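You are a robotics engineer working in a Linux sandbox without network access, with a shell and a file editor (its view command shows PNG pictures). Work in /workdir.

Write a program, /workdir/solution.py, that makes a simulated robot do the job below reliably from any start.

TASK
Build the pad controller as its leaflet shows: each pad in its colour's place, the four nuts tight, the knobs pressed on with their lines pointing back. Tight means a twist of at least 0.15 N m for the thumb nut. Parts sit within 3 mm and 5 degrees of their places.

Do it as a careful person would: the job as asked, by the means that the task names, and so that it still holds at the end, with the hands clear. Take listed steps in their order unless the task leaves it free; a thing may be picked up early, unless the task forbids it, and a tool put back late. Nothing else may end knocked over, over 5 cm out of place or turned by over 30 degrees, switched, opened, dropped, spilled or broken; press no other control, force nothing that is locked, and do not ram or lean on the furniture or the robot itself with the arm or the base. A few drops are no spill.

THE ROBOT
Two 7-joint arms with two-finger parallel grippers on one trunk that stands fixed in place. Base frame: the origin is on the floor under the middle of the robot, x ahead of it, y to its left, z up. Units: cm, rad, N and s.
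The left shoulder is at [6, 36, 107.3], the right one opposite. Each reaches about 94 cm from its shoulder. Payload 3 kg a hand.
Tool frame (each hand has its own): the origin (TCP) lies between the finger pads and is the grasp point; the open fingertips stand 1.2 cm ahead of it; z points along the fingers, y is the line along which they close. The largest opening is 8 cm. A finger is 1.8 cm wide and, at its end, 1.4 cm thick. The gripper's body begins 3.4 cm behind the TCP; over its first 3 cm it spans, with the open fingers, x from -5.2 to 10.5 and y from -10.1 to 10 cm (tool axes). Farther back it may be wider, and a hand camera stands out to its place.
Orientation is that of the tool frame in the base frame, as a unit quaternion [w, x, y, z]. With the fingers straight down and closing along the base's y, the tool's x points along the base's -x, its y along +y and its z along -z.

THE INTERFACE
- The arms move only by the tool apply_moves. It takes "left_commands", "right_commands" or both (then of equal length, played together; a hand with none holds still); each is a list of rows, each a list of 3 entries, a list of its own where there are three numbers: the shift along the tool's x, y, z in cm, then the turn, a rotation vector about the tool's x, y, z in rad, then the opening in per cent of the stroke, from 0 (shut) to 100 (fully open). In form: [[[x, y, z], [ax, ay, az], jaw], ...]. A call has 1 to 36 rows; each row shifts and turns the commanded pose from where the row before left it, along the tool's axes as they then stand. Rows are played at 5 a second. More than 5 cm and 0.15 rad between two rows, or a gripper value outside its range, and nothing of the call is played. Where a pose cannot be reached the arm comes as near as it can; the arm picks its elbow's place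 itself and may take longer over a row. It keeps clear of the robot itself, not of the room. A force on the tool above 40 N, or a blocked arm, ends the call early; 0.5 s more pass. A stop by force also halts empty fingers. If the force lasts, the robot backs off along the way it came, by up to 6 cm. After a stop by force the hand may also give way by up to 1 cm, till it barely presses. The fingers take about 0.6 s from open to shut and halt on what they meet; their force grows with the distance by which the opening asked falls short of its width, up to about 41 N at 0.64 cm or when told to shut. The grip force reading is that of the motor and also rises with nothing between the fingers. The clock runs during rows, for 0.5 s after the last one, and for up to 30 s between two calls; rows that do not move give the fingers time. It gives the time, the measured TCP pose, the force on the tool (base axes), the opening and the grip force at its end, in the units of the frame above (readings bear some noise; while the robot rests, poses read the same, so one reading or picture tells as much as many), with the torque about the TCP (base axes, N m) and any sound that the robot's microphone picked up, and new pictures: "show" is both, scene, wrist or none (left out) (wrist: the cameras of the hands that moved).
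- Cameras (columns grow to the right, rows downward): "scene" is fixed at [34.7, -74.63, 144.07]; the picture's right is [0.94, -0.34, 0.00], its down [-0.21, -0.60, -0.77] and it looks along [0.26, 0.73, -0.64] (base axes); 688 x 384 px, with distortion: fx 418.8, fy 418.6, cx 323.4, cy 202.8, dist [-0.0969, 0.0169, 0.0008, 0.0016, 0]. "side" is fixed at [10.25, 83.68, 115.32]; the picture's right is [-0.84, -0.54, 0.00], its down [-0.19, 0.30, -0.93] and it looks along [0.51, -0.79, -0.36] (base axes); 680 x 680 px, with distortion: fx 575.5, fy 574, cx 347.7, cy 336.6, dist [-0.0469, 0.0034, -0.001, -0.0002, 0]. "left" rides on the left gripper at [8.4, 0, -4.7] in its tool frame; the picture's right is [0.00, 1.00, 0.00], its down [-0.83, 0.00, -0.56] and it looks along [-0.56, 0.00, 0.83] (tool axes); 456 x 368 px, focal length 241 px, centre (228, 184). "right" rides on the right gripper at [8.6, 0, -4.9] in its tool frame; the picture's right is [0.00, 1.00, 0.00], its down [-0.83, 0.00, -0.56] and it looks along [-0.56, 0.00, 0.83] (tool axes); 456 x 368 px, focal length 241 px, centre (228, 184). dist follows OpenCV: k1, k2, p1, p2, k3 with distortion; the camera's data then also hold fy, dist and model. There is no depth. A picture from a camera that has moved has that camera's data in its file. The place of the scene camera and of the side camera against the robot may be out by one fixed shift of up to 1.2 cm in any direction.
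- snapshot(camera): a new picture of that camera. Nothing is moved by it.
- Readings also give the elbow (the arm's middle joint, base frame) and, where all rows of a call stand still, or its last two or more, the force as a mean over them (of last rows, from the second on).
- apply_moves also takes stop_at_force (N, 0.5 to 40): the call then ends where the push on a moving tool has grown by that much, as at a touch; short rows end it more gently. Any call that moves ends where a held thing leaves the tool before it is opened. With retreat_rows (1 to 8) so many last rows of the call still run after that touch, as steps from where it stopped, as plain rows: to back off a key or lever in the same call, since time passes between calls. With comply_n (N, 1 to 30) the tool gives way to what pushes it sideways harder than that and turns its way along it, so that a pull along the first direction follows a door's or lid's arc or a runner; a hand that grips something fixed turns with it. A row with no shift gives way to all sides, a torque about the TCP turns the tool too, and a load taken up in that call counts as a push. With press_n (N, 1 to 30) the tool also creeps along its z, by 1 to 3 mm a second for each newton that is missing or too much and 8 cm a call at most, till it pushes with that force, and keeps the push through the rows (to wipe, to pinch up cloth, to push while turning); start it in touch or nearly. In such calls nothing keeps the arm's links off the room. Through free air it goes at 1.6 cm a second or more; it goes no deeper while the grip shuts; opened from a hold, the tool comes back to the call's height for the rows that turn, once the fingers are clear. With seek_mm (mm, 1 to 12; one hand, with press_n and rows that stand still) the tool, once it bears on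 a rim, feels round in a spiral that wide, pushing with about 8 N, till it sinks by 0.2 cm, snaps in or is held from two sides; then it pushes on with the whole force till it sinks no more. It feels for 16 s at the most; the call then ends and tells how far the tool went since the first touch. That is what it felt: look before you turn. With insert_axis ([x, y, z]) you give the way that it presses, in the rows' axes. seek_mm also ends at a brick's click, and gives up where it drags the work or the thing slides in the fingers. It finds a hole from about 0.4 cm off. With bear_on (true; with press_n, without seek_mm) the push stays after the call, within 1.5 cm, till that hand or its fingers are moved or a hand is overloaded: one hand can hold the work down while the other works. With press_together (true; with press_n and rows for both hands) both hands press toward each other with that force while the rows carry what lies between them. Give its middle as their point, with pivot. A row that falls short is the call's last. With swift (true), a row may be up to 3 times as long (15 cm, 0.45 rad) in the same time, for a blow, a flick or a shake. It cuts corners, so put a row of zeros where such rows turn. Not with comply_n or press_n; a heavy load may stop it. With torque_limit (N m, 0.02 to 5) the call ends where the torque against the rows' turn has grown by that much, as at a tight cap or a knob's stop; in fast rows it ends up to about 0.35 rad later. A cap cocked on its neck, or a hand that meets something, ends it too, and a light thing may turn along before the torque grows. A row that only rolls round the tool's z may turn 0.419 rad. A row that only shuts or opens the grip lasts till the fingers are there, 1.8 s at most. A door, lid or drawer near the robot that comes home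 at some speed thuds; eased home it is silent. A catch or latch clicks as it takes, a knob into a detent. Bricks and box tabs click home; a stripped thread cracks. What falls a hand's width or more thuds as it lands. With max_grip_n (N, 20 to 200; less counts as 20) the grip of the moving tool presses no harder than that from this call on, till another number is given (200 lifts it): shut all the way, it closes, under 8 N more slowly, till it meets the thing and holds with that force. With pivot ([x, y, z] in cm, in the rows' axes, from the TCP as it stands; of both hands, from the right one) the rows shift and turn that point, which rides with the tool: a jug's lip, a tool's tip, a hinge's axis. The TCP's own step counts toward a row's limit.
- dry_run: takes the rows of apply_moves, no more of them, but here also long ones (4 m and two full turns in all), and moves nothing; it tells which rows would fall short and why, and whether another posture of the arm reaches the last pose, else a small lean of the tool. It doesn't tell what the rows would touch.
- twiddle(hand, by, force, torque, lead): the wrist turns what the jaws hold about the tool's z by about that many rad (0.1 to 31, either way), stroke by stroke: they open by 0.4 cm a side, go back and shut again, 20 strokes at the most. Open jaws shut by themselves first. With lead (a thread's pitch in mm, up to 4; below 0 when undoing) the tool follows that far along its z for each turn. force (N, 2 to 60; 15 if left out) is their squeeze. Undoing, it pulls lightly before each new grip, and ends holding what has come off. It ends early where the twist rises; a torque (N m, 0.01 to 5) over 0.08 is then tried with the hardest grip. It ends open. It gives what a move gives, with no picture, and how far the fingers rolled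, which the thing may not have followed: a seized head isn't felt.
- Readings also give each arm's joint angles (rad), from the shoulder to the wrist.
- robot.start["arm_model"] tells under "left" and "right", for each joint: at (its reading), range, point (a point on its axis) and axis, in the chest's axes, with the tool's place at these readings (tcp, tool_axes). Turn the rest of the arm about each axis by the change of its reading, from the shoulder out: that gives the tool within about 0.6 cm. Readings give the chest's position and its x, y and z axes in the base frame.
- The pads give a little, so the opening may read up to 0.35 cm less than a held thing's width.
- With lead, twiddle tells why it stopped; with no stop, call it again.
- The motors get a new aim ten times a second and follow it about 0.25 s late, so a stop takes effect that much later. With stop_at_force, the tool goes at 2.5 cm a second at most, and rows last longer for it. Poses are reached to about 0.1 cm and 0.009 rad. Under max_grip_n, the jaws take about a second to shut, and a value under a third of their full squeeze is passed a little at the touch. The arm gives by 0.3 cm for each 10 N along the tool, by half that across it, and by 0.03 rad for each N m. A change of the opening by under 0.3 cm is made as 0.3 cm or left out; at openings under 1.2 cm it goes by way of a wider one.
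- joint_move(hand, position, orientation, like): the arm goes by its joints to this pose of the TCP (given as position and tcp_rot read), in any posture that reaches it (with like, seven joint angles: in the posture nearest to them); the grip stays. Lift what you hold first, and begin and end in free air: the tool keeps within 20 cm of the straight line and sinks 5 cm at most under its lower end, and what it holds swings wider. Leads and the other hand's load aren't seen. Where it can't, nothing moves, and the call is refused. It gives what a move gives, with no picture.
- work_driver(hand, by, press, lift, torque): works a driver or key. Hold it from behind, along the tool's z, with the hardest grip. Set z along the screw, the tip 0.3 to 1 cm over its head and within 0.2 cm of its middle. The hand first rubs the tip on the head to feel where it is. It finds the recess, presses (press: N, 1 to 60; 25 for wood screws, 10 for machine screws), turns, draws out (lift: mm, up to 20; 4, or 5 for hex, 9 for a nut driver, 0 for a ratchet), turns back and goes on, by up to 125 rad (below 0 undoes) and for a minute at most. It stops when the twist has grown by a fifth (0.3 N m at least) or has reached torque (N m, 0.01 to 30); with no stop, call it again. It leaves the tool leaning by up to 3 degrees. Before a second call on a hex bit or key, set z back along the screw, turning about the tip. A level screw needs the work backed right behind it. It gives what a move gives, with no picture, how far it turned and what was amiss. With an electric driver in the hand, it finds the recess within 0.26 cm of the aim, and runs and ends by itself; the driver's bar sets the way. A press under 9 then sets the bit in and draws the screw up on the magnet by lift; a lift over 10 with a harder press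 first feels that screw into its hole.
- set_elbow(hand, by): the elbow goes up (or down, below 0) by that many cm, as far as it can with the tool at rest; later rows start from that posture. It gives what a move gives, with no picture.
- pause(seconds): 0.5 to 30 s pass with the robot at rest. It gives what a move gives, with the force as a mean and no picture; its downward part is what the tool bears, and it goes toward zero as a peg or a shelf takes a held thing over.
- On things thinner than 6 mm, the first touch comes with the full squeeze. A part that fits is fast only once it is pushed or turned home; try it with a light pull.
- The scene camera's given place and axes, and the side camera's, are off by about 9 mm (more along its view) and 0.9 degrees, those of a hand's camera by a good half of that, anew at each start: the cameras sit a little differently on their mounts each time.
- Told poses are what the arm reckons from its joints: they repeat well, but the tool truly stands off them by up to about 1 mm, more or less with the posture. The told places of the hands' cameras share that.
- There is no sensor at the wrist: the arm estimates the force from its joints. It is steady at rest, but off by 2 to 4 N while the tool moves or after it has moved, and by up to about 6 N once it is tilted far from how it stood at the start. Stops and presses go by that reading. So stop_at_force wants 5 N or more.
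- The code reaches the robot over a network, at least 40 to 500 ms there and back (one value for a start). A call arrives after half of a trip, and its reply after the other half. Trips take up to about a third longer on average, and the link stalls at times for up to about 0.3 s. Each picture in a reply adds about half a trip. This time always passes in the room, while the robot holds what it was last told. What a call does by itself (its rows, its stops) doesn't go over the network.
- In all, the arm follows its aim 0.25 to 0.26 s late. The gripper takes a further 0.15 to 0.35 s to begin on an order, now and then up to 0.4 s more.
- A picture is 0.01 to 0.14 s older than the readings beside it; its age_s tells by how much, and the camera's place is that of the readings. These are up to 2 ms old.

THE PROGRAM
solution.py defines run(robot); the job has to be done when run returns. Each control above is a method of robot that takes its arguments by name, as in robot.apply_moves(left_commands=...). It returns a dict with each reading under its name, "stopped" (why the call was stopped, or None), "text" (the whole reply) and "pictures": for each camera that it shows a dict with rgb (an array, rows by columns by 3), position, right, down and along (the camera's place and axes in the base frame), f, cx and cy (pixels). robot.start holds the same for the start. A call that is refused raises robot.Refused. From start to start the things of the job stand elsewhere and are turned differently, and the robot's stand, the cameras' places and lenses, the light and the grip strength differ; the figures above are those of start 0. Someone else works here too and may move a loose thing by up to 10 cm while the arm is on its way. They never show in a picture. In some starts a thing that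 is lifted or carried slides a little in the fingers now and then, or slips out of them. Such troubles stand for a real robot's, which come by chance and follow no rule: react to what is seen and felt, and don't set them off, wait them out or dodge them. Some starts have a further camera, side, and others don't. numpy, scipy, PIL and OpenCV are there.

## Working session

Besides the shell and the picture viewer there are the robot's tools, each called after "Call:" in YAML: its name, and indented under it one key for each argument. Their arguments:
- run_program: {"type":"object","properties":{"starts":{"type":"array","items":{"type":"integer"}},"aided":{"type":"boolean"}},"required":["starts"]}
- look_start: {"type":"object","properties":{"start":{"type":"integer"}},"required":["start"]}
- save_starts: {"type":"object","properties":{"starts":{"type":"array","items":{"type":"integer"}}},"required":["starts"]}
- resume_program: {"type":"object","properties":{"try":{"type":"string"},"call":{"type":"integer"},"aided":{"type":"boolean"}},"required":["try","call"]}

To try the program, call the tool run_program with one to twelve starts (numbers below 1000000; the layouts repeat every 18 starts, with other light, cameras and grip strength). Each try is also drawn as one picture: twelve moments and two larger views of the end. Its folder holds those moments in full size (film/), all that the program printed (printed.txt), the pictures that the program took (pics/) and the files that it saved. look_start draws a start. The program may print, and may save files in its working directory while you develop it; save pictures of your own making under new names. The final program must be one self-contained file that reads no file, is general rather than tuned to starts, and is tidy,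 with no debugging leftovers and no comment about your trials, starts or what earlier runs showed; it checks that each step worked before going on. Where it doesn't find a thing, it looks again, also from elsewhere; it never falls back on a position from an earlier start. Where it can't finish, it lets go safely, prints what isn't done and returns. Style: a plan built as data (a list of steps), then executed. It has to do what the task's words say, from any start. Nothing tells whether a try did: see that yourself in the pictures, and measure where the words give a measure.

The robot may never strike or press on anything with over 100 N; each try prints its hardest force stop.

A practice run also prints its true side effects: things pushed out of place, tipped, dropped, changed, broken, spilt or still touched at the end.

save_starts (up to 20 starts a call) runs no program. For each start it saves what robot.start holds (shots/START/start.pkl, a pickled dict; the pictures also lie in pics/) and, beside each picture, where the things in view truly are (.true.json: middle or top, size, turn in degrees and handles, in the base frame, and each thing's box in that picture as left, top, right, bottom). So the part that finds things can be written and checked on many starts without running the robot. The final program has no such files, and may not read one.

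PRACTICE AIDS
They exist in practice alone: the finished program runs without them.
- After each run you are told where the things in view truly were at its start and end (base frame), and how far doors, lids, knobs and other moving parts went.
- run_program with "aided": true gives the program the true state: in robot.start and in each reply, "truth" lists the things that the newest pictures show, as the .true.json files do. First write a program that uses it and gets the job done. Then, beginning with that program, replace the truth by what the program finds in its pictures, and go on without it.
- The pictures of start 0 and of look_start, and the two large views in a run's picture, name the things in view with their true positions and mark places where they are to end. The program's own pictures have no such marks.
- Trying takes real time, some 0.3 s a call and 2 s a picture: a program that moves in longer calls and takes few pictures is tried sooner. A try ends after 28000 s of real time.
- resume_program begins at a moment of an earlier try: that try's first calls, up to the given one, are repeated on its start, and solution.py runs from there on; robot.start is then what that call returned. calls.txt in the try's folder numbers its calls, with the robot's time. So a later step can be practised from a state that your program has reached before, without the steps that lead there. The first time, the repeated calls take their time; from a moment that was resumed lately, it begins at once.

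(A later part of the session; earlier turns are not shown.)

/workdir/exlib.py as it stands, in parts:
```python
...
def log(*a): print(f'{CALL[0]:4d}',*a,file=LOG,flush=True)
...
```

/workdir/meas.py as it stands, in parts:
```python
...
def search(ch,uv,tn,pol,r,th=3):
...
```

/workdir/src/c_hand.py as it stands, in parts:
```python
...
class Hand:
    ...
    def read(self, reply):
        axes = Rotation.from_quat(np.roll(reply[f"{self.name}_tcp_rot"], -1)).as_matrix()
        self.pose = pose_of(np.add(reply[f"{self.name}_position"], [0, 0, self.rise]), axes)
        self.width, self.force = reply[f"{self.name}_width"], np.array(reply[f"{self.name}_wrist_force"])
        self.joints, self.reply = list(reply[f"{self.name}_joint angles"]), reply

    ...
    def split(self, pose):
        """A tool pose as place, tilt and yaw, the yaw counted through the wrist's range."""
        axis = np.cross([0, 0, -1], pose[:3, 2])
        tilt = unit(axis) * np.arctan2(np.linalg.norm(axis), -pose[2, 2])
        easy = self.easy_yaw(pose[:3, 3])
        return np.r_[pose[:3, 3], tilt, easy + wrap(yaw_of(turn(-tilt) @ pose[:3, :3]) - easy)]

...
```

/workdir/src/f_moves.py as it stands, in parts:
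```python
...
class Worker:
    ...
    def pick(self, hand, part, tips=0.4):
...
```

```bash
cd /workdir; sed -n '262,345p' runs/034_start49/log.txt | cut -c1-200
```

```text
 207     mv l release [54.59  4.64 81.28] e [0.01 0.02 0.03] [-0.006 -0.004  0.003] F [-1.1  2.4 -1.7] w 3.66 g 0.1 q 1.0 0.6 -0.4 2.1 0.4 0.6 0.3
 208   pic left seat_pad<g [54.590 4.640 81.261 y0.018 t0.003 -0.002]
 208 == seat pad 7 387.0
 208 > examine left red[38.688 -20.461 74.000 y0.948 t0.000 0.000]?0
 209     mv l travel [ 43.07 -20.31  89.92] e [-0.01  0.07  0.07] [-0.002  0.001 -0.006] F [-2.   1.9 -0.3] w 7.99 g 0.0 q 1.0 0.8 -0.2 1.2 0.6 1.5 0.7
 210   pic left look<examine [43.060 -20.300 89.921 y0.013 t-0.565 -0.009]
 210   part examine red [38.640 -20.439 74.000 y0.949 t0.000 0.000] d [-0. -0.  0.] 0.001 share 1.00 59 true [ 38.6 -20.4  74.7] 54.0 tilt 0 [74.0, 75.5]
 210 > pick left red[38.641 -20.439 74.000 y0.948 t0.000 0.000]?0 0.4
 211     mv l travel [ 38.59 -20.44  79.07] e [-0.05 -0.   -0.03] [-0.006  0.002 -0.001] F [-1.7  0.8  0.9] w 4.51 g 0.1 q 1.3 0.7 -0.2 1.8 0.3 0.6 0.3
 212   pic left pick<g [38.590 -20.440 79.101 y-0.625 t-0.002 -0.004]
 212   part pick red [38.641 -20.439 74.000 y0.948 t0.000 0.000] d [0. 0. 0.] 0.000 share 0.00 0 true [ 39.8 -25.8  74.7] 48.0 tilt 0 [74.0, 75.5]
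 212 !! the red isn't as it was seen
 212 == recover
 213     mv l unload [ 38.64 -20.47  82.03] e [ 0.03 -0.03  0.03] [-0.002  0.001 -0.   ] F [-2.9  0.3 -2.7] w 4.51 g 0.0 q 1.3 0.7 -0.2 1.8 0.2 0.7 0.3
 213 > measure right
 214     mv l travel [ 34.97  52.99 105.25] e [-0.03 -0.01  0.25] [ 0.006 -0.002 -0.004] F [-0.3  0.8 -0.8] w 4.51 g 0.0 q 0.5 -1.0 -0.9 2.7 -0.7 1.3 0.1
 215     mv r travel [57.75 -0.69 90.15] e [ 0.27 -0.14 -0.21] [-0.005  0.001 -0.005] F [-0.5  0.   2.2] w 7.99 g 0.0 q 0.3 0.5 0.3 1.9 -0.0 0.8 1.3
 216   pic right look<measure [57.760 -0.710 90.183 y-0.690 t-0.115 0.091]
 217     mv r travel [57.13 -2.01 90.29] e [ 0.14 -0.05 -0.07] [-0.003 -0.002 -0.002] F [-0.1  2.2  1. ] w 7.99 g 0.0 q 0.2 0.5 0.4 1.9 -0.1 1.0 0.6
 218   pic right look<measure [57.130 -2.000 90.303 y0.012 t-0.148 -0.004]
 219     mv r travel [57.66 -3.41 90.35] e [ 0.14 -0.06 -0.01] [ 0.005 -0.001 -0.004] F [-0.8  2.8  0.5] w 7.99 g 0.1 q 0.2 0.5 0.5 1.8 -0.3 1.0 0.0
 220   pic right look<measure [57.650 -3.410 90.353 y0.711 t-0.113 -0.092]
 220   fit measure 352 [59.031 -1.920 75.760 y-1.581 t0.000 0.000] d [-0.136  0.004  0.   ] -0.026 share 0.88 469
 220   fit measure 48 [59.112 -1.906 75.600 y-1.584 t0.000 0.000] d [0.082 0.014 0.   ] -0.003 share 0.84 121
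 220 == seat pad 7 418.8
 220 > examine right red[38.641 -20.439 74.000 y0.948 t0.000 0.000]?1
 221     mv r travel [ 42.01 -17.6   89.91] e [ 0.05 -0.04  0.06] [-0.001 -0.002 -0.001] F [-0.9  1.5  1. ] w 7.99 g 0.0 q 0.1 0.2 0.5 2.3 -0.2 1.3 -0.1
 222   pic right look<examine [42.010 -17.590 89.903 y0.712 t-0.427 -0.368]
 222 > examine right red[39.520 -25.953 74.000 y0.813 t0.000 0.000]?1
 223     mv r travel [ 42.84 -23.07  89.88] e [-0.    0.01  0.03] [-0.001 -0.002  0.002] F [-1.4  2.4 -0.3] w 7.99 g 0.0 q 0.0 0.2 0.4 2.3 -0.2 1.2 -0.1
 224   pic right look<examine [42.840 -23.070 89.893 y0.712 t-0.426 -0.368]
 225     mv r travel [ 38.71 -24.64  84.72] e [-0.03  0.04 -0.01] [-0.005  0.003 -0.002] F [0.1 0.7 2.6] w 7.99 g 0.1 q -0.1 -0.1 0.5 2.9 0.1 0.3 1.2
 226   pic right look<examine [38.700 -24.650 84.733 y-0.924 t-0.006 0.002]
 227     mv r travel [ 38.92 -27.28  84.73] e [-0.01 -0.05  0.  ] [-0.002  0.003 -0.   ] F [-0.8  2.1  1.5] w 7.99 g 0.1 q 0.1 -0.1 0.2 2.9 0.1 0.3 -0.9
 228   pic right look<examine [38.930 -27.280 84.733 y1.075 t-0.004 -0.001]
 229     mv r travel [ 41.14 -26.03  84.76] e [-0.04 -0.04  0.03] [0.004 0.004 0.003] F [-1.4  0.6  0.3] w 7.99 g 0.0 q 0.2 -0.0 0.1 2.8 0.0 0.3 -2.8
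 230   pic right look<examine [41.140 -26.030 84.763 y3.078 t-0.004 0.005]
 230   anyway red [39.758 -25.855 73.943 y2.397 t0.049 -0.028] tilt 0.06 share 0.75 200 true [ 39.8 -25.8  74.7] 48.0 tilt 0 [74.0, 75.5]
 230 > pick right red[39.758 -25.855 74.000 y2.397 t0.000 0.000]?0 0.4
 231     mv r travel [ 39.73 -25.85  79.06] e [-0.03  0.01 -0.04] [ 0.001 -0.003 -0.001] F [-0.5  0.2  0.6] w 4.59 g 0.1 q 0.2 0.2 0.1 2.8 -0.1 0.1 -2.0
 232   pic right pick<g [39.740 -25.850 79.083 y2.395 t0.003 0.002]
 232   part pick red [39.866 -25.964 74.000 y2.383 t0.000 0.000] d [ 0.108 -0.109  0.   ] -0.014 share 0.94 65 true [ 39.8 -25.8  74.7] 48.0 tilt 0 [74.0, 75.5]
 233     mv r pick [ 39.93 -25.93  77.84] e [0.06 0.03 0.04] [ 0.001 -0.003  0.005] F [-0.5 -0.2  0.9] w 4.59 g 0.1 q 0.2 0.2 0.0 2.8 -0.2 0.1 -2.0
 234     mv r pick [ 39.88 -25.97  75.6 ] e [ 0.01 -0.01  0.  ] [-0.001 -0.002 -0.004] F [-0.6  0.9  2.5] w 4.59 g 0.1 q 0.2 0.3 0.0 2.8 -0.2 0.0 -2.0
 235     mv r set_jaw [ 39.89 -25.97  75.56] e [ 0.02 -0.01 -0.04] [-0.001 -0.002 -0.004] F [-0.6  1.1  1.6] w 3.15 g 16.6 q 0.2 0.3 0.0 2.8 -0.2 0.0 -2.0
 236     mv r pick [ 39.86 -25.98  76.5 ] e [-0.01 -0.02 -0.1 ] [-0.001 -0.002 -0.002] F [-0.5  0.2 -0.5] w 3.15 g 17.1 q 0.2 0.3 0.0 2.8 -0.2 0.0 -2.0
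 236 > bring_over right (2.2, -4.4) 2.7 [0.    1.571 3.142 4.712]
 237     mv r travel [54.68 -4.15 79.98] e [ 0.05 -0.07 -0.04] [ 0.002  0.004 -0.004] F [-0.5  0.5  1.1] w 3.15 g 16.8 q 0.3 0.6 0.3 2.1 -0.3 0.5 -2.3
 238   pic right bring_over<g [54.680 -4.150 79.973 y3.126 t-0.004 0.004]
 238   inhand red  [-0.024  0.     1.601] d [0.    0.    0.038] [-0.  0.  0.]
 238   fit bring_over 352 [59.260 -2.075 75.679 y-1.582 t0.000 0.000] d [ 0.229 -0.156 -0.081] -0.001 share 0.90 80
 238 > fit_on right [54.836 -4.227 75.679 y3.131 t0.000 0.000] 0.9 0.17
 239     mv r settle [54.86 -4.23 78.14] e [ 0.   -0.   -0.04] [ 0.002  0.004 -0.003] F [-0.6  0.1  1.2] w 3.15 g 17.3 q 0.3 0.6 0.3 2.1 -0.3 0.5 -2.3
 240     mv r settle [54.87 -4.22 78.14] e [ 0.01  0.01 -0.04] [-0.006 -0.002  0.005] F [-0.9  0.7  0.4] w 3.15 g 17.1 q 0.3 0.6 0.3 2.1 -0.3 0.5 -2.3
 241     mv r settle [54.87 -4.23 78.13] e [ 0.01 -0.   -0.05] [ 0.004  0.004 -0.005] F [-0.4  0.7  1.2] w 3.15 g 16.7 q 0.3 0.6 0.3 2.1 -0.3 0.5 -2.3
 242     mv r settle [54.87 -4.23 78.17] e [ 0.01 -0.   -0.01] [ 0.002 -0.006  0.003] F [-0.6  0.4  0.8] w 3.15 g 16.7 q 0.3 0.6 0.3 2.1 -0.3 0.5 -2.3
 243     mv r settle [54.88 -4.24 78.18] e [ 0.02 -0.01  0.  ] [ 0.002 -0.006  0.003] F [-0.5  0.4  0.8] w 3.15 g 17.1 q 0.3 0.6 0.3 2.1 -0.3 0.5 -2.3
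 244     mv r lower [54.86 -4.26 77.87] e [-0.   -0.03  0.04] [ 0.001 -0.002  0.001] F [-0.9  0.9  0.9] w 3.15 g 17.1 q 0.3 0.6 0.3 2.1 -0.3 0.5 -2.3
 245     mv r lower [54.84 -4.26 77.5 ] e [-0.02 -0.04  0.02] [ 0.001 -0.002  0.001] F [-1.1  0.7  1.5] w 3.15 g 17.2 q 0.3 0.6 0.3 2.1 -0.3 0.5 -2.3
 246     mv r lower [54.87 -4.23 77.46] e [-0.   -0.03  0.28] [ 0.001 -0.002  0.001] F [-1.5 -0.2  6.7] w 3.15 g 16.4 q 0.3 0.6 0.3 2.1 -0.3 0.5 -2.3
 247   pic right fit_on<g [54.870 -4.230 77.453 y3.132 t0.004 0.003]
 247   inhand red  [-0.024  0.     1.597] d [ 0.    -0.    -0.004] [ 0.  0. -0.]
 247 > wiggle [54.859 -4.227 77.276 y3.131 t0.000 -0.000] 0.12 0.03
 248     mv r wiggle [54.87 -4.28 77.45] e [ 0.01 -0.05  0.22] [ 0.002 -0.    -0.003] F [-1.5  1.   7.8] w 3.15 g 16.4 q 0.3 0.6 0.3 2.1 -0.3 0.5 -2.3
 249     mv r lower [54.87 -4.28 77.45] e [ 0.01 -0.07  0.28] [ 0.002 -0.    -0.003] F [-1.4 -1.3 10.1] w 3.15 g 17.6 q 0.3 0.6 0.3 2.1 -0.3 0.5 -2.3
 250   pic right fit_on<g [54.870 -4.280 77.453 y3.127 t-0.001 0.002]
 250   inhand red  [-0.024  0.     1.58 ] d [-0.    -0.    -0.017] [ 0. -0.  0.]
 250 > wiggle [54.859 -4.227 77.259 y3.131 t0.000 -0.000] 0.2 0.03
 251     mv r wiggle [54.96 -4.23 77.46] e [ 0.1  -0.    0.23] [ 0.     0.006 -0.001] F [-1.  -1.7  6.2] w 3.11 g 16.5 q 0.3 0.6 0.3 2.1 -0.3 0.5 -2.3
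 252     mv r lower [54.92 -4.21 77.46] e [0.1  0.02 0.3 ] [ 0.     0.004 -0.003] F [ 0.8 -1.9  7.2] w 3.11 g 16.5 q 0.3 0.6 0.3 2.1 -0.3 0.5 -2.3
 253   pic right fit_on<g [54.920 -4.210 77.463 y3.127 t-0.005 0.001]
 253   inhand red  [-0.024  0.     1.572] d [-0.    -0.    -0.008] [-0.  0. -0.]
 253 > wiggle [54.860 -4.227 77.251 y3.131 t0.000 -0.000] 0.3 0.03
 254     mv r wiggle [54.95 -4.22 77.46] e [0.09 0.01 0.22] [ 0.002  0.002 -0.001] F [-0.8 -0.5  6.1] w 3.11 g 16.0 q 0.3 0.6 0.2 2.1 -0.3 0.5 -2.3
 255     mv r lower [54.95 -4.22 77.46] e [0.13 0.01 0.31] [ 0.002  0.002 -0.001] F [ 0.1 -0.7  7.9] w 3.11 g 16.8 q 0.3 0.6 0.2 2.1 -0.3 0.5 -2.3
 256   pic right fit_on<g [54.950 -4.220 77.463 y3.128 t-0.002 0.002]
 256   inhand red  [-0.024 -0.     1.536] d [-0.    -0.    -0.037] [ 0. -0.  0.]
 256 !! the red doesn't go into its place
 256 == recover
 257     mv r unload [54.82 -4.22 80.17] e [-0.    0.01  0.02] [0.    0.006 0.001] F [-0.8  0.6 -3. ] w 3.11 g 16.5 q 0.3 0.6 0.3 2.1 -0.3 0.5 -2.4
 257 > set_aside right right
 258     mv r travel [ 47.02 -11.78  77.24] e [-0.   -0.03  0.11] [-0.002  0.006 -0.004] F [-0.5  0.1  1.1] w 3.11 g 16.3 q 0.2 0.4 0.2 2.4 -0.4 0.3 -2.3
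 259     mv r lower [ 46.95 -11.71  76.87] e [-0.07  0.05  0.02] [-0.001  0.002 -0.002] F [0.  0.4 1.7] w 3.11 g 17.1 q 0.2 0.5 0.2 2.4 -0.4 0.3 -2.3
 260     mv r lower [ 47.03 -11.76  76.52] e [-0.02  0.01  0.02] [-0.001  0.002 -0.002] F [-0.8  0.1  1.2] w 3.11 g 17.0 q 0.2 0.5 0.2 2.4 -0.4 0.3 -2.3
```

```bash
cd /workdir; sed -n '345,590p' runs/034_start49/log.txt | grep -E "fit bring_over|> fit_on|inhand|!!|==|mv . (lower|set_jaw)" | cut -c1-150 | awk 'NR<=95'
```

```text
 260     mv r lower [ 47.03 -11.76  76.52] e [-0.02  0.01  0.02] [-0.001  0.002 -0.002] F [-0.8  0.1  1.2] w 3.11 g 17.0 q 0.2 0.5 0.2 2.4 -0.4 0.3 -2
 261     mv r lower [ 47.05 -11.77  76.15] e [-0. -0.  0.] [-0.001  0.002 -0.002] F [-0.7  0.6  2.2] w 3.11 g 16.2 q 0.2 0.5 0.2 2.4 -0.4 0.3 -2.3
 262     mv r lower [ 47.05 -11.74  75.75] e [ 0.01  0.02 -0.05] [-0.001  0.002 -0.002] F [-0.4  0.1  1.7] w 3.11 g 16.4 q 0.3 0.5 0.2 2.4 -0.4 0.3 -2
 263     mv r lower [ 47.04 -11.78  75.55] e [ 0.01 -0.02  0.1 ] [-0.001  0.002 -0.002] F [-1.3 -0.3  4.6] w 3.11 g 17.0 q 0.3 0.5 0.2 2.4 -0.4 0.3 -2
 264     mv r lower [ 47.05 -11.78  75.55] e [ 0.03 -0.03  0.12] [-0.001  0.002 -0.002] F [-1.  -0.2  4.6] w 3.11 g 16.1 q 0.3 0.5 0.2 2.4 -0.4 0.3 -2
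 265     mv r set_jaw [ 47.04 -11.77  75.44] e [ 0.02 -0.02  0.01] [-0.001  0.002 -0.002] F [-0.2  0.2  1.4] w 4.11 g 0.1 q 0.3 0.5 0.2 2.4 -0.4 0.3 -
 273 == seat pad 7 522.6
 280     mv r set_jaw [ 46.94 -11.75  75.56] e [-0.02  0.01 -0.04] [-0.004 -0.004 -0.   ] F [-1.   0.6  1. ] w 3.15 g 17.1 q 0.5 0.5 0.0 2.4 -0.1 0.2 
 283   inhand red  [-0.014  0.     1.599] d [-0.     0.     0.035] [ 0.  0. -0.]
 283   fit bring_over 352 [59.208 -2.067 75.693 y-1.587 t0.000 0.000] d [ 0.163 -0.129 -0.067] -0.003 share 0.90 83
 283 > fit_on right [54.773 -4.196 75.693 y1.555 t0.000 0.000] 0.9 0.17
 289     mv r lower [54.76 -4.14 77.81] e [-0.    0.04 -0.06] [0.    0.002 0.001] F [-0.5  0.4  1.1] w 3.15 g 16.7 q 0.5 0.6 0.1 2.1 -0.1 0.5 0.6
 290     mv r lower [54.8  -4.24 77.52] e [ 0.04 -0.04  0.  ] [0.    0.002 0.001] F [-1.   1.5  2.1] w 3.15 g 17.0 q 0.5 0.6 0.1 2.1 -0.1 0.5 0.6
 291     mv r lower [54.79 -4.17 77.56] e [0.04 0.01 0.37] [ 0.004 -0.    -0.001] F [-1.5  0.1  9.1] w 3.15 g 17.1 q 0.5 0.6 0.1 2.1 -0.1 0.5 0.6
 292   inhand red  [-0.014  0.     1.604] d [-0.    -0.     0.005] [ 0. -0. -0.]
 294     mv r lower [54.82 -4.18 77.48] e [0.08 0.02 0.29] [ 0.002 -0.002  0.   ] F [-0.8  1.   6.6] w 3.11 g 17.2 q 0.5 0.6 0.1 2.1 -0.1 0.5 0.6
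 295   inhand red  [-0.014  0.     1.578] d [-0.     0.    -0.026] [ 0.  0. -0.]
 297     mv r lower [54.82 -4.21 77.48] e [ 0.08 -0.02  0.31] [ 0.002 -0.002 -0.006] F [-2.4 -1.6  8.6] w 3.11 g 16.6 q 0.5 0.6 0.0 2.1 -0.1 0.5 0.6
 298   inhand red  [-0.014  0.     1.591] d [ 0.    -0.     0.012] [-0. -0.  0.]
 300     mv r lower [54.86 -4.27 77.48] e [ 0.14 -0.1   0.3 ] [ 0.002 -0.004 -0.004] F [0.2 0.6 7. ] w 3.11 g 16.7 q 0.5 0.6 0.0 2.1 -0.1 0.5 0.6
 301   inhand red  [-0.014  0.     1.601] d [ 0.    -0.     0.011] [-0. -0.  0.]
 301 !! the red doesn't go into its place
 301 == recover
 304     mv r lower [ 40.73 -13.25  76.83] e [-0.   -0.    0.03] [ 0.002 -0.    -0.   ] F [-0.7 -1.   2. ] w 3.11 g 16.4 q 0.5 0.4 0.0 2.6 -0.1 0.2 0.
 305     mv r lower [ 40.74 -13.25  76.45] e [ 0. -0.  0.] [-0. -0. -0.] F [ 0.1 -0.5  1.8] w 3.11 g 17.1 q 0.5 0.4 0.0 2.6 -0.1 0.1 0.6
 306     mv r lower [ 40.69 -13.25  76.17] e [-0.04 -0.    0.07] [-0. -0. -0.] F [0.  0.8 1.9] w 3.11 g 17.0 q 0.5 0.4 0.0 2.6 -0.1 0.1 0.6
 307     mv r lower [ 40.71 -13.25  75.81] e [-0.04 -0.    0.06] [-0. -0. -0.] F [-1.8  0.3  2.4] w 3.11 g 17.0 q 0.5 0.4 0.0 2.6 -0.1 0.1 0.6
 308     mv r lower [ 40.72 -13.26  75.58] e [-0.04 -0.01  0.08] [-0. -0. -0.] F [-0.7 -0.8  1.7] w 3.11 g 16.9 q 0.5 0.4 0.0 2.6 -0.1 0.1 0.6
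 309     mv r set_jaw [ 40.72 -13.26  75.57] e [-0.04 -0.01  0.07] [-0. -0. -0.] F [-0.6 -0.7  1.8] w 4.11 g 0.0 q 0.5 0.4 0.0 2.6 -0.1 0.1 0.6
 317 == seat pad 7 602.0
 324     mv r set_jaw [ 40.66 -13.23  75.54] e [-0.05  0.   -0.06] [ 0.     0.002 -0.003] F [-0.8 -0.1  2. ] w 3.15 g 16.8 q 0.5 0.4 0.1 2.6 -0.2 0.1 
 327   inhand red  [-0.049 -0.     1.606] d [-0.    -0.     0.063] [ 0. -0. -0.]
 327   fit bring_over 352 [59.218 -2.115 75.667 y-1.587 t0.000 0.000] d [ 0.178 -0.117 -0.093] -0.003 share 0.95 87
 327 > fit_on right [54.784 -4.244 75.667 y1.555 t0.000 0.000] 0.9 0.17
 330     mv r lower [54.73 -4.26 77.84] e [-0.01 -0.01  0.  ] [ 0.001  0.001 -0.001] F [-1.   0.   1.5] w 3.15 g 17.2 q 0.4 0.6 0.1 2.1 -0.2 0.5 0.7
 331     mv r lower [54.74 -4.26 77.5 ] e [ 0.   -0.02  0.01] [ 0.001 -0.001 -0.001] F [-0.5  1.   1.6] w 3.15 g 16.4 q 0.4 0.6 0.1 2.1 -0.2 0.5 0.7
 332     mv r lower [54.75 -4.26 77.48] e [ 0.01 -0.03  0.31] [ 0.001 -0.001 -0.001] F [-2.9 -0.6  8.4] w 3.15 g 17.1 q 0.4 0.6 0.1 2.1 -0.2 0.5 0.7
 333   inhand red  [-0.049 -0.     1.585] d [ 0.     0.    -0.021] [-0.  0. -0.]
 335     mv r lower [54.74 -4.23 77.47] e [0.01 0.01 0.32] [ 0.002 -0.004  0.   ] F [-3.5 -0.4  8. ] w 3.15 g 16.8 q 0.4 0.6 0.1 2.1 -0.2 0.5 0.7
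 336   inhand red  [-0.049 -0.     1.578] d [-0.     0.    -0.007] [-0. -0.  0.]
 338     mv r lower [54.76 -4.27 77.47] e [ 0.04 -0.04  0.33] [ 0.002 -0.     0.004] F [-2.5 -0.4  8.1] w 3.11 g 16.4 q 0.4 0.6 0.1 2.1 -0.2 0.5 0.7
 339   inhand red  [-0.049 -0.     1.57 ] d [ 0.     0.    -0.008] [ 0. -0. -0.]
 341     mv r lower [54.79 -4.27 77.48] e [ 0.08 -0.04  0.35] [ 0.002 -0.002  0.004] F [-0.5  0.1  8.7] w 3.11 g 16.6 q 0.4 0.6 0.1 2.1 -0.2 0.5 0.7
 342   inhand red  [-0.049 -0.     1.594] d [ 0.    -0.     0.024] [-0. -0.  0.]
 342 !! the red doesn't go into its place
 342 == recover
 345     mv r lower [ 46.95 -10.06  76.8 ] e [-0.   -0.04 -0.01] [ 0.001 -0.001  0.001] F [-0.3  1.   1.8] w 3.11 g 16.7 q 0.4 0.5 0.1 2.4 -0.2 0.3 0.
 346     mv r lower [ 46.95 -10.07  76.44] e [-0.   -0.07 -0.02] [ 0.001 -0.001  0.003] F [-0.8  0.1  1.6] w 3.11 g 16.5 q 0.4 0.5 0.1 2.4 -0.2 0.3 0.
 347     mv r lower [ 46.97 -10.01  76.09] e [ 0.02 -0.04 -0.02] [ 0.001 -0.001 -0.001] F [-0.5  0.5  1.3] w 3.11 g 16.2 q 0.4 0.5 0.1 2.4 -0.2 0.3 0.
 348     mv r lower [ 46.98 -10.    75.73] e [ 0.03 -0.03 -0.03] [ 0.001 -0.001  0.003] F [-0.5 -0.1  1.8] w 3.11 g 16.7 q 0.4 0.5 0.1 2.4 -0.2 0.3 0.
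 349     mv r lower [ 46.99 -10.    75.54] e [ 0.06 -0.03  0.05] [ 0.001 -0.001  0.003] F [0.2 0.8 1.4] w 3.11 g 16.7 q 0.4 0.5 0.1 2.4 -0.2 0.3 0.7
 350     mv r set_jaw [ 46.99 -10.    75.43] e [ 0.06 -0.03 -0.06] [0.001 0.001 0.003] F [1.1 0.3 1.1] w 4.11 g 0.1 q 0.4 0.5 0.1 2.4 -0.2 0.3 0.7
 358 == seat pad 7 678.1
 365     mv r set_jaw [47.02 -9.97 75.6 ] e [0.02 0.04 0.  ] [-0.002  0.002  0.   ] F [-1.   0.3  1.2] w 3.11 g 18.5 q 0.4 0.5 0.1 2.4 -0.2 0.3 0.7
 368   inhand red  [ 0.018 -0.     1.623] d [-0.   -0.    0.02] [ 0.  0. -0.]
 368   fit bring_over 352 [59.201 -2.078 75.668 y-1.587 t0.000 0.000] d [ 0.173 -0.111 -0.092] -0.002 share 0.93 89
 368 > fit_on right [54.767 -4.208 75.668 y1.555 t0.000 0.000] 0.9 0.17
 374     mv r lower [54.79 -4.17 77.84] e [ 0.    0.03 -0.  ] [ 0.001 -0.001 -0.002] F [-0.3  1.8  1.8] w 3.11 g 18.9 q 0.4 0.6 0.1 2.1 -0.2 0.5 0.7
 375     mv r lower [54.81 -4.18 77.56] e [0.02 0.03 0.07] [ 0.001 -0.001 -0.002] F [-2.3  1.5  3.6] w 3.11 g 19.4 q 0.4 0.6 0.1 2.1 -0.2 0.5 0.7
 376     mv r lower [54.78 -4.23 77.49] e [ 0.   -0.01  0.3 ] [ 0.001 -0.001 -0.002] F [-2.4 -0.4  8.1] w 3.11 g 18.8 q 0.4 0.6 0.1 2.1 -0.2 0.5 0.7
 377   inhand red unseen [ 0.018 -0.     1.623] d [0. 0. 0.] [0. 0. 0.]
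 379     mv r lower [54.82 -4.26 77.49] e [ 0.05 -0.07  0.3 ] [0.    0.006 0.002] F [-1.8 -0.2  5.8] w 3.11 g 18.8 q 0.4 0.6 0.1 2.1 -0.2 0.5 0.7
 380   inhand red unseen [ 0.018 -0.     1.623] d [0. 0. 0.] [0. 0. 0.]
 382     mv r lower [54.82 -4.23 77.49] e [ 0.05 -0.03  0.3 ] [-0.    -0.004 -0.002] F [-3.2 -0.3  8.3] w 3.11 g 19.0 q 0.4 0.6 0.1 2.1 -0.2 0.5 0.7
 383   inhand red unseen [ 0.018 -0.     1.623] d [0. 0. 0.] [0. 0. 0.]
 385     mv r lower [54.82 -4.34 77.46] e [ 0.05 -0.18  0.27] [ 0.002 -0.002 -0.002] F [-2.7 -1.6  8.1] w 3.11 g 19.0 q 0.4 0.6 0.1 2.1 -0.2 0.5 0.7
 386   inhand red  [0.018 0.    1.578] d [-0.     0.    -0.046] [0. 0. 0.]
 386 !! the red doesn't go into its place
 386 == recover
 389     mv r lower [ 44.83 -15.75  76.96] e [0.07 0.01 0.11] [-0.    -0.     0.001] F [-1.4 -0.2  0.9] w 3.11 g 19.3 q 0.3 0.4 0.1 2.6 -0.2 0.2 0.6
 390     mv r lower [ 44.75 -15.85  76.57] e [ 0.01 -0.09  0.07] [-0.    -0.     0.001] F [-1.2  1.7  2.4] w 3.11 g 19.1 q 0.3 0.4 0.1 2.6 -0.2 0.2 0.
 391     mv r lower [ 44.82 -15.72  76.27] e [0.07 0.   0.12] [-0.    -0.     0.001] F [-0.6  0.3  1.7] w 3.11 g 18.8 q 0.3 0.4 0.1 2.6 -0.2 0.2 0.6
 392     mv r lower [ 44.71 -15.76  75.9 ] e [-0.02 -0.03  0.1 ] [-0.    -0.     0.001] F [-0.2  0.9  1.4] w 3.11 g 18.7 q 0.3 0.4 0.1 2.6 -0.2 0.2 0.
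 393     mv r lower [ 44.74 -15.77  75.6 ] e [-0.01 -0.04  0.13] [-0.     0.002  0.001] F [-0.6  0.8  2.2] w 3.11 g 19.0 q 0.4 0.4 0.1 2.5 -0.2 0.2 0.
 394     mv r set_jaw [ 44.74 -15.77  75.6 ] e [-0.01 -0.04  0.13] [-0.    -0.     0.001] F [-0.5  0.7  1.6] w 4.11 g 0.0 q 0.4 0.4 0.1 2.5 -0.2 0.2 0
 402 == seat pad 7 756.0
 409     mv r set_jaw [ 44.74 -15.76  75.68] e [0.04 0.03 0.08] [ 0.002 -0.     0.001] F [-0.3  0.9  4.4] w 2.85 g 17.0 q 0.3 0.4 0.1 2.5 -0.3 0.2 0.7
 412   inhand red  [ 0.038 -0.     1.69 ] d [-0.    -0.     0.006] [ 0.  0. -0.]
 412   fit bring_over 352 [59.256 -2.122 75.676 y-1.585 t0.000 0.000] d [ 0.188 -0.118 -0.084] -0.001 share 0.93 92
 412 > fit_on right [54.824 -4.258 75.676 y1.556 t0.000 0.000] 0.9 0.17
 414     mv r lower [54.82 -4.23 77.93] e [-0.04  0.03  0.02] [0.    0.001 0.001] F [-0.7  1.3  2.5] w 2.85 g 17.1 q 0.3 0.6 0.2 2.1 -0.3 0.5 0.8
 415     mv r lower [54.88 -4.34 77.62] e [ 0.01 -0.07  0.06] [0.    0.001 0.001] F [-0.6  1.8  2.4] w 2.85 g 16.7 q 0.3 0.6 0.2 2.1 -0.3 0.5 0.8
 416     mv r lower [54.86 -4.25 77.57] e [-0.01 -0.01  0.31] [ 0.002 -0.003  0.001] F [-4.  -1.4  8.1] w 2.89 g 16.9 q 0.3 0.6 0.2 2.1 -0.3 0.5 0.8
 417   inhand red  [0.038 0.    1.68 ] d [-0.     0.    -0.009] [ 0.  0. -0.]
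 419     mv r lower [54.83 -4.25 77.5 ] e [-0.05  0.01  0.25] [ 0.002  0.004 -0.004] F [-4.4  1.2  4.4] w 2.85 g 16.6 q 0.3 0.6 0.2 2.1 -0.3 0.5 0.8
 420     mv r set_jaw [54.81 -4.26 77.5 ] e [-0.07  0.    0.25] [ 0.002 -0.    -0.006] F [-0.4  1.2  0.1] w 3.66 g 0.0 q 0.3 0.6 0.2 2.1 -0.3 0.5 0.8
 423 == test 793.9
```

```bash
cd /workdir; cat src/a_head.py; cat src/d_sight.py
```

```text
"""Builds the pad controller: board, pads, face plate, thumb nuts and knobs.

Lengths are in cm, angles in rad. A pose is a 4 x 4 matrix. The kit's axes are those of someone who sits before the
controller: x to the right, y to the back, z up. Board and plate have their origin in the middle of their top face,
the base in the middle of its floor, small parts in the middle of their foot.
"""
from collections import Counter, namedtuple
from contextlib import suppress
from dataclasses import dataclass
from functools import cached_property, partial
from itertools import permutations, product

import cv2
import numpy as np
from scipy.spatial.transform import Rotation

# ---------------------------------------------------------------- the kit and the robot

SHEET = (12.4, 7.3)  # half sizes of board and plate
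POCKETS = [((column - 1.5) * 4.4, -row * 4.4) for row in range(2) for column in range(4)]  # back row first
STUDS = [(-11.1, 5.0), (11.1, 5.0), (-11.1, -5.0), (11.1, -5.0)]
SHAFTS = [(-5.2, 4.9), (0.0, 4.9), (5.2, 4.9)]
TRESTLE_HEIGHT, FLOOR_HEIGHT = 2.0, 1.6  # over the table
THICKNESS = {"board": 0.16, "plate": 0.2}
SEAT = {"board": 0.16, "plate": 1.1}  # of their top faces over the base's floor, once they are in place
GRID_HEIGHT = 0.3
PITCH = 0.08  # of the studs' thread
BLOCKS = {  # what is solid: middle, half sizes and top
    "base": [((0, 0), (12.6, 6.0), 0), ((-13, 0), (0.45, 7.3), 1.05), ((13, 0), (0.45, 7.3), 1.05),
             *((stud, (0.4, 0.4), 2.3) for stud in STUDS)],
    "board": [((0, 0), SHEET, GRID_HEIGHT), *((shaft, (0.6, 0.6), 2.4) for shaft in SHAFTS)],
    "plate": [((0, 0), SHEET, 0)],
}
PADS = ("red", "yellow", "blue", "purple")

Kind = namedtuple("Kind", "radius height width areas")  # width: in the grip; areas: least and most seen from above
KINDS = {"nut": Kind(0.985, 1.5, 1.9, (1.2, 7.5)), "knob": Kind(1.05, 1.8, 1.87, (1.5, 7.5)),
         **dict.fromkeys(PADS, Kind(1.62, 1.5, 2.85, (3.5, 19)))}

TABLE = 74.0  # each hand's heights are corrected so that the table top lies here
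WRIST_OFFSET = 0.785  # of the last joint's zero from the middle of its range
TIP = 1.2  # of the fingers, ahead of the TCP
LENS_AXES = Rotation.from_euler("zy", [np.pi / 2, -0.5973]).as_matrix()  # right, down and along in the tool's axes


# ---------------------------------------------------------------- geometry

def turn(vector):
    return cv2.Rodrigues(np.asarray(vector, float))[0]


def turn_vector(matrix):
    return Rotation.from_matrix(matrix).as_rotvec()


def pose_of(place, axes=None):
    pose = np.eye(4)
    pose[:3, 3] = place
    if axes is not None:
        pose[:3, :3] = axes
    return pose


def level_pose(x, y, z, yaw=0.0):
    return pose_of([x, y, z], turn([0, 0, yaw]))


def tool_pose(place, yaw=0.0, lean=0.0, lean_way=None):
    """Fingers down with the camera looking along yaw; the fingertips then lean out towards lean_way."""
    way = yaw if lean_way is None else lean_way
    tilt = turn(lean * np.array([np.sin(way), -np.cos(way), 0]))
    return pose_of(place, tilt @ turn([0, 0, yaw]) @ np.diag([-1.0, 1.0, -1.0]))


def moved(pose, shift):
    return pose_of(shift) @ pose


def nudged(pose, change):
    """The pose shifted and turned along its own axes."""
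    return pose @ pose_of(change[:3], turn(change[3:6]))


def swung(pose, change):
    """The pose shifted along, and turned in its place about, the room's axes."""
    return pose_of(pose[:3, 3] + change[:3], turn(change[3:6]) @ pose[:3, :3])


def inverse(pose):
    return pose_of(-pose[:3, :3].T @ pose[:3, 3], pose[:3, :3].T)


def carry(pose, points):
    return np.asarray(points, float) @ pose[:3, :3].T + pose[:3, 3]


def yaw_of(pose):
    return np.arctan2(-pose[0, 1], pose[1, 1])


def tilt_of(pose):
    return np.arctan2(np.hypot(pose[0, 2], pose[1, 2]), pose[2, 2])


def wrap(angle, period=2 * np.pi):
    return (angle + period / 2) % period - period / 2


def unit(vectors):
    return vectors / np.maximum(np.linalg.norm(vectors, axis=-1, keepdims=True), 1e-9)


def apart(a, b):
    """The level distance of two places."""
    return float(np.hypot(a[0] - b[0], a[1] - b[1]))


def around(count):
    return np.linspace(0, 2 * np.pi, count, endpoint=False)


def corners(*spans):
    return np.array(list(product(*spans)), float)


def box(middle, half, low, high):
    return corners(*((centre - size, centre + size) for centre, size in zip(middle, half)), (low, high))


def drum(*rings):
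    """The corners of a round solid, given by radii and their heights."""
    return np.array([(radius * np.cos(angle), radius * np.sin(angle), z) for radius, z in rings for angle in around(24)])


BODIES = {  # the small parts as convex pieces
    "nut": [drum((0.985, 0.4), (0.985, 1.48)), drum((0.45, 0), (0.45, 0.4))], "knob": [drum((1.06, 0), (0.96, 1.78))],
    **dict.fromkeys(PADS, [np.vstack([box((0, 0), (1.61, 1.61), 0, 0.1), box((0, 0), (1.4, 1.4), 1.4, 1.5)])]),
}
MOUNT = pose_of([8.6, 0, -4.9], LENS_AXES)  # where a hand's camera is meant to sit, in the tool's frame


# ---------------------------------------------------------------- finding things

class Chart:
    """A level grid."""

    def __init__(self, low, high, step):
        self.low, self.step = np.array(low[:2], float), step
        self.places = np.stack(np.meshgrid(*(np.arange(low[k], high[k], step) for k in range(2)), indexing="ij"), -1)

    def pixels(self, picture, z):
        return picture.project(np.insert(self.places, 2, z, axis=-1))

    def cells(self, places):
        return (np.asarray(places)[..., :2] - self.low) / self.step

    def read(self, values, places):
        cells = np.clip(self.cells(places).round().astype(int), 0, np.array(values.shape) - 1)
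        return values[cells[..., 0], cells[..., 1]]

    def outline(self, places):
        mask = np.zeros(self.places.shape[:2], np.uint8)
        cv2.fillConvexPoly(mask, cv2.convexHull(self.cells(places)[:, ::-1].round().astype(np.int32)), 1)
        return mask > 0

    def clearance(self, taken):
        return self.step * cv2.distanceTransform(np.uint8(~taken), cv2.DIST_L2, cv2.DIST_MASK_PRECISE)


BENCH = Chart((20, -85), (115, 85), 0.25)

# A stencil is a colour and rectangles (middle, half sizes, weight) that have it (above 0) or lack it, painted in turn.
STENCILS = {
    "board": ("green", [((0, 0), (13.9, 8.8), -1), ((0, 0), SHEET, 1), ((0, -2.2), (9.2, 4.8), -0.3)]),
    "plate": ("white", [((0, 0), (13.9, 8.8), -1), ((0, 0), SHEET, 1), *((p, (1.6, 1.6), -1) for p in POCKETS)]),
    "base": ("black", [((0, 0), (14.1, 7.5), -1), ((0, 0), (12.6, 6.0), 1)]),
}


def match_stencil(name, pictures, z):
    """The level pose at which the stencil fits the pictures best, and how well (1 at the most)."""
    colour, rectangles = STENCILS[name]
    votes = views = 0
    for picture in pictures:
        pixels, free = BENCH.pixels(picture, z), picture.free().astype(np.float32)
        votes = votes + sample(free * np.where(picture.shows(colour), 1, -1).astype(np.float32), pixels)
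        views = views + sample(free, pixels)
    evidence = votes / np.maximum(views, 1)
    patch, best = Chart((-17, -17), (17.1, 17.1), BENCH.step).places, (-1, None)
    for yaw in np.radians(np.arange(0, 360, 3)):
        own, stencil = patch @ turn([0, 0, yaw])[:2, :2], np.zeros(patch.shape[:2], np.float32)
        for middle, half, weight in rectangles:
            stencil[(abs(own - middle) < half).all(axis=-1)] = weight
        scores = cv2.filter2D(evidence, -1, stencil, borderType=cv2.BORDER_CONSTANT) / abs(stencil).sum()
        if scores.max() > best[0]:
            best = scores.max(), level_pose(*BENCH.places.reshape(-1, 2)[scores.argmax()], z, yaw)
    return best[1], best[0]


def facing_front(base, pictures):
    """The base's pose, turned so that the longer of the two labels on its floor lies at the back."""
    ends = corners(np.r_[-4.6:-2.8:0.2, 2.8:4.6:0.2], np.r_[3.1:4.2:0.2], (0,))
    lead = 0
    for picture in pictures:
        back, front = (picture.project(carry(base, ends * [1, side, 1]))[None] for side in (1, -1))
        if sample(picture.free(), np.r_[back, front]).all():
            lead += np.log(sample(picture.light, back).mean() / sample(picture.light, front).mean())
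    return base @ level_pose(0, 0, 0, 0 if lead > 0 else np.pi)


def leaflet_orders(picture, base):
    """The colour orders, back row first, of the drawings of eight pads that the picture shows."""
    colours, pixels = [], []
    for colour in PADS:
        _, _, sizes, middles = cv2.connectedComponentsWithStats(np.uint8(picture.shows(colour)) * picture.free())
        pixels += [middle for middle, size in zip(middles[1:], sizes[1:, cv2.CC_STAT_AREA]) if size >= 4]
        colours += [colour] * (len(pixels) - len(colours))
    places = carry(inverse(base), picture.on_level(np.reshape(pixels, (-1, 2)), base[2, 3] + 4))[:, :2]
    for first in places:
        for across, down in permutations([step for step in places - first if 0 < np.linalg.norm(step) < 4.5], 2):
            pitch = np.linalg.norm(across)
            if across[0] < 0.9 * pitch or -down[1] < abs(down[0]):
                continue
            chosen = []
            for start in (first, first + down):
                for column in range(4):
                    misses = np.linalg.norm(places - (places[chosen[-1]] + across if column else start), axis=1)
                    chosen.append(misses.argmin() if misses.min() < 0.3 * pitch else -1)
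            if min(chosen) >= 0:
                yield tuple(colours[index] for index in chosen)


@dataclass(eq=False)
class Part:
    """A nut, a knob or a pad, which goes by its colour."""
    name: str
    pose: np.ndarray
    doubts: int = 0  # above 0, it may lie askew or be something else
    snags: tuple = ()  # the lines along which the fingers have failed to close on it

    @property
    def place(self):
        return carry(self.pose, [0, 0, KINDS[self.name].height / 2])

    @property
    def upright(self):
        return tilt_of(self.pose) < 0.2

    def is_near(self, other, distance):
        return self.name == other.name and apart(self.place, other.place) < distance

    def solid(self, margin=0.0):
        points = np.vstack(BODIES[self.name])
        return carry(self.pose, points + margin * 1.4 * unit(points - points.mean(axis=0)))


def part_masks(picture):
    """For each kind of part, where its colour shows."""
    green = cv2.GaussianBlur(picture.light[..., 1], (0, 0), 0.8)
    glints = green > 2.0 * (cv2.medianBlur(np.uint8(200 * np.sqrt(green.clip(0, 1.6))), 61) / 200) ** 2
    golden = picture.shows("brass", "yellow")
    masks = {name: picture.shows(name) for name in PADS}
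    masks.update(yellow=golden, nut=golden | glints & picture.shows("white", "wood"), knob=picture.shows("black"))
    return {name: opened(mask, 3) if name in PADS else solid_patches(mask) for name, mask in masks.items()}


def lined_up(pose, pictures):
    """A knob's pose, turned about its axis to suit the white line on its top."""
    spins, radii = around(120)[:, None], np.linspace(0.3, 0.85, 8)
    points = carry(pose, np.stack([-radii * np.sin(spins), radii * np.cos(spins), 1.84 + 0 * radii * spins], axis=-1))
    brightness = sum(max(0, carry(inverse(pose), picture.eye[:3, 3])[2])
                     * sample(picture.toned(softened), picture.project(points)).mean(axis=(1, 2)) for picture in pictures)
    return nudged(pose, [0, 0, 0, 0, 0, spins[brightness.argmax(), 0]])


def fit_part(part, pictures, spans=(6, 4, 3, 2, 1.5), freedoms=LEVEL):
    shape, pose, tone = partial(part_shape, part.name), part.pose, LOOKS[part.name].tone
    if part.name == "knob":
        body = partial(outline, BODIES["knob"], -BRIGHT)
        pose, spans = lined_up(fit(body, pose, pictures, freedoms, spans, tone=tone).pose, pictures), (2, 1.5)
    return fit(shape, pose, pictures, freedoms, spans, tone=tone)


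def fit_any_way(part, pictures, masks, ground):
    """Finds how a part lies on or over the ground's height, from pictures that show it from several sides."""
    def merit(found):
        sunk = ground - Part(part.name, found.pose).solid()[:, 2].min()
        return found.count * (2 - 1 / max(found.share, 0.1)) + 4 * (tilt_of(found.pose) < 0.2) - 300 * max(0, sunk - 0.15)

    spots = part.place + corners(*[np.arange(-3, 3.1, 0.25)] * 3)
    votes = sum(sample(np.uint8(mask), picture.project(spots)[None])[0] for picture, mask in zip(pictures, masks))
    inside = spots[(votes == votes.max()) & (spots[:, 2] > TABLE)]
    if votes.max() < 2 or not len(inside):
        return Fit(part.pose, 0.0, 0)
    middle = inside[np.linalg.norm(inside - np.median(inside, axis=0), axis=1).argmin()]
    middle = inside[np.linalg.norm(inside - middle, axis=1) < 2 * KINDS[part.name].radius].mean(axis=0)
    lies = [(tilt, yaw) for tilt in (0.64, np.pi / 2, np.pi - 0.64) for yaw in around(8)]
    lies += [(tilt, yaw) for tilt in (0, np.pi) for yaw in (0, 0.52, 1.05)]
    starts = [level_pose(*middle, yaw) @ pose_of([0, 0, 0], turn([tilt, 0, 0]))
              @ pose_of([0, 0, -KINDS[part.name].height / 2]) for tilt, yaw in lies]
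    fits = [fit_part(Part(part.name, start), pictures, (6, 5, 4, 3, 2, 1.5), ANY) for start in starts]
    return max(fits, key=merit)
```

```bash
cd /workdir; cat > t10.py <<'EOF'
import re,glob,numpy as np,sys
rows=[]
for f in sorted(glob.glob('runs/03[2-4]_start*/log.txt')):
    L=open(f).read().split('\n');pick=None
    for i,l in enumerate(L):
        m=re.search(r'mv (.) set_jaw \[ *([-\d.]+) +([-\d.]+) +([\d.]+) *\].* w ([\d.]+) g ([\d.]+)',l)
        if m and float(m[6])>10: pick=(float(m[4]),float(m[5]))
        m=re.search(r'> fit_on (\w+) \[([-\d.]+) ([-\d.]+) ([\d.]+) .*\] ([\d.]+) 0.17',l)
        if m:
            held=None
            for k in range(i-1,i-5,-1):
                h=re.search(r'inhand .*?\[ *([-\d.]+) +([-\d.]+) +([-\d.]+) *\]',L[k])
                if h: held=float(h[3]);break
            j=i+1;last=None;wig=0;bad=0
            while j<len(L) and 'set_jaw' not in L[j] and '!!' not in L[j]:
                q=re.search(r'mv . lower \[ *([-\d.]+) +([-\d.]+) +([\d.]+) *\] e \[ *([-\d.]+) +([-\d.]+) +([-\d.]+) *\]',L[j])
                if q: last=(float(q[3]),float(q[6]))
                wig+='> wiggle' in L[j];j+=1
            if last and held: rows.append((f[5:16],m[1][0],float(m[4]),pick[0],pick[1],held,last[0],last[1],wig,'!!' in L[j]))
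a=np.array([r[2:] for r in rows],float)
print(len(a))
def st(n,x): print(n,len(x),np.percentile(x,[0,5,25,50,75,95,100]).round(2))
for name,sel in (('low narrow',(a[:,1]<75.8)&(a[:,2]<3.0)),('low wide',(a[:,1]<75.8)&(a[:,2]>=3.0)),('high',a[:,1]>=75.8)):
    b=a[sel];print('--',name)
    if len(b):
        st('board',b[:,0]);st('pickz',b[:,1]);st('w',b[:,2]);st('held',b[:,3]);st('restTCP',b[:,4]);st('lag',b[:,5]);st('foot-board',b[:,4]-b[:,3]-b[:,0]);st('foot',b[:,4]-b[:,3]);st('travel',b[:,4]-b[:,1]);print('wig',b[:,6].sum(),'bad',b[:,7].sum())
for r in rows:
    if r[8] or r[4]>3.0: print(r)
EOF
python t10.py
```

```text
203
-- low narrow
board 153 [75.63 75.67 75.71 75.74 75.76 75.79 75.84]
pickz 153 [75.53 75.55 75.58 75.6  75.62 75.66 75.69]
w 153 [2.83 2.83 2.85 2.86 2.87 2.88 2.91]
held 153 [1.48 1.54 1.58 1.61 1.64 1.72 2.05]
restTCP 153 [77.29 77.32 77.35 77.37 77.42 77.54 77.89]
lag 153 [0.05 0.07 0.11 0.14 0.17 0.24 0.26]
foot-board 153 [-0.05 -0.02  0.01  0.03  0.08  0.14  0.26]
foot 153 [75.67 75.7  75.74 75.77 75.81 75.89 75.94]
travel 153 [1.69 1.74 1.75 1.77 1.8  1.91 2.35]
wig 9.0 bad 0.0
-- low wide
board 4 [75.67 75.67 75.67 75.67 75.68 75.69 75.69]
pickz 4 [75.54 75.54 75.56 75.56 75.57 75.59 75.6 ]
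w 4 [3.11 3.12 3.14 3.15 3.15 3.15 3.15]
held 4 [1.6  1.6  1.6  1.6  1.61 1.62 1.62]
restTCP 4 [77.46 77.46 77.46 77.47 77.48 77.48 77.48]
lag 4 [0.27 0.27 0.29 0.3  0.32 0.34 0.35]
foot-board 4 [0.17 0.17 0.18 0.18 0.19 0.2  0.21]
foot 4 [75.84 75.84 75.85 75.87 75.88 75.88 75.88]
travel 4 [1.86 1.87 1.89 1.91 1.93 1.94 1.94]
wig 12.0 bad 4.0
-- high
board 46 [75.66 75.67 75.7  75.74 75.76 75.8  75.81]
pickz 46 [75.96 75.97 75.99 76.   76.02 76.05 76.07]
w 46 [2.8  2.81 2.82 2.83 2.84 2.86 2.86]
held 46 [1.94 1.96 1.99 2.01 2.03 2.06 2.4 ]
restTCP 46 [77.71 77.72 77.75 77.78 77.82 77.88 78.2 ]
lag 46 [0.05 0.08 0.11 0.13 0.18 0.23 0.24]
foot-board 46 [-0.03 -0.03  0.01  0.03  0.07  0.12  0.14]
foot 46 [75.68 75.69 75.74 75.77 75.8  75.87 75.89]
travel 46 [1.72 1.73 1.75 1.77 1.78 1.89 2.2 ]
wig 3.0 bad 0.0
('032_start37', 'r', 75.691, 75.57, 2.86, 1.598, 77.32, 0.16, 1, False)
('032_start48', 'r', 75.686, 76.04, 2.81, 2.024, 77.78, 0.24, 1, False)
('033_start63', 'r', 75.718, 75.62, 2.87, 1.646, 77.38, 0.21, 1, False)
('033_start63', 'r', 75.677, 75.63, 2.86, 1.63, 77.37, 0.19, 1, False)
('033_start63', 'r', 75.709, 75.97, 2.86, 2.008, 77.75, 0.18, 1, False)
('033_start65', 'r', 75.722, 75.6, 2.83, 1.589, 77.36, 0.24, 1, False)
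('033_start65', 'r', 75.672, 76.03, 2.81, 2.031, 77.78, 0.23, 1, False)
('033_start68', 'r', 75.626, 75.62, 2.86, 1.613, 77.38, 0.22, 1, False)
('033_start71', 'l', 75.742, 75.58, 2.85, 1.542, 77.34, 0.22, 1, False)
('033_start71', 'r', 75.675, 75.64, 2.85, 1.663, 77.6, 0.18, 1, False)
('034_start45', 'l', 75.711, 75.58, 2.89, 1.544, 77.34, 0.17, 1, False)
('034_start49', 'r', 75.679, 75.56, 3.15, 1.601, 77.46, 0.31, 3, True)
('034_start49', 'r', 75.693, 75.56, 3.15, 1.599, 77.48, 0.3, 3, True)
('034_start49', 'r', 75.667, 75.54, 3.15, 1.606, 77.48, 0.35, 3, True)
('034_start49', 'r', 75.668, 75.6, 3.11, 1.623, 77.46, 0.27, 3, True)
('034_start49', 'r', 75.676, 75.68, 2.85, 1.69, 77.5, 0.25, 1, False)
```

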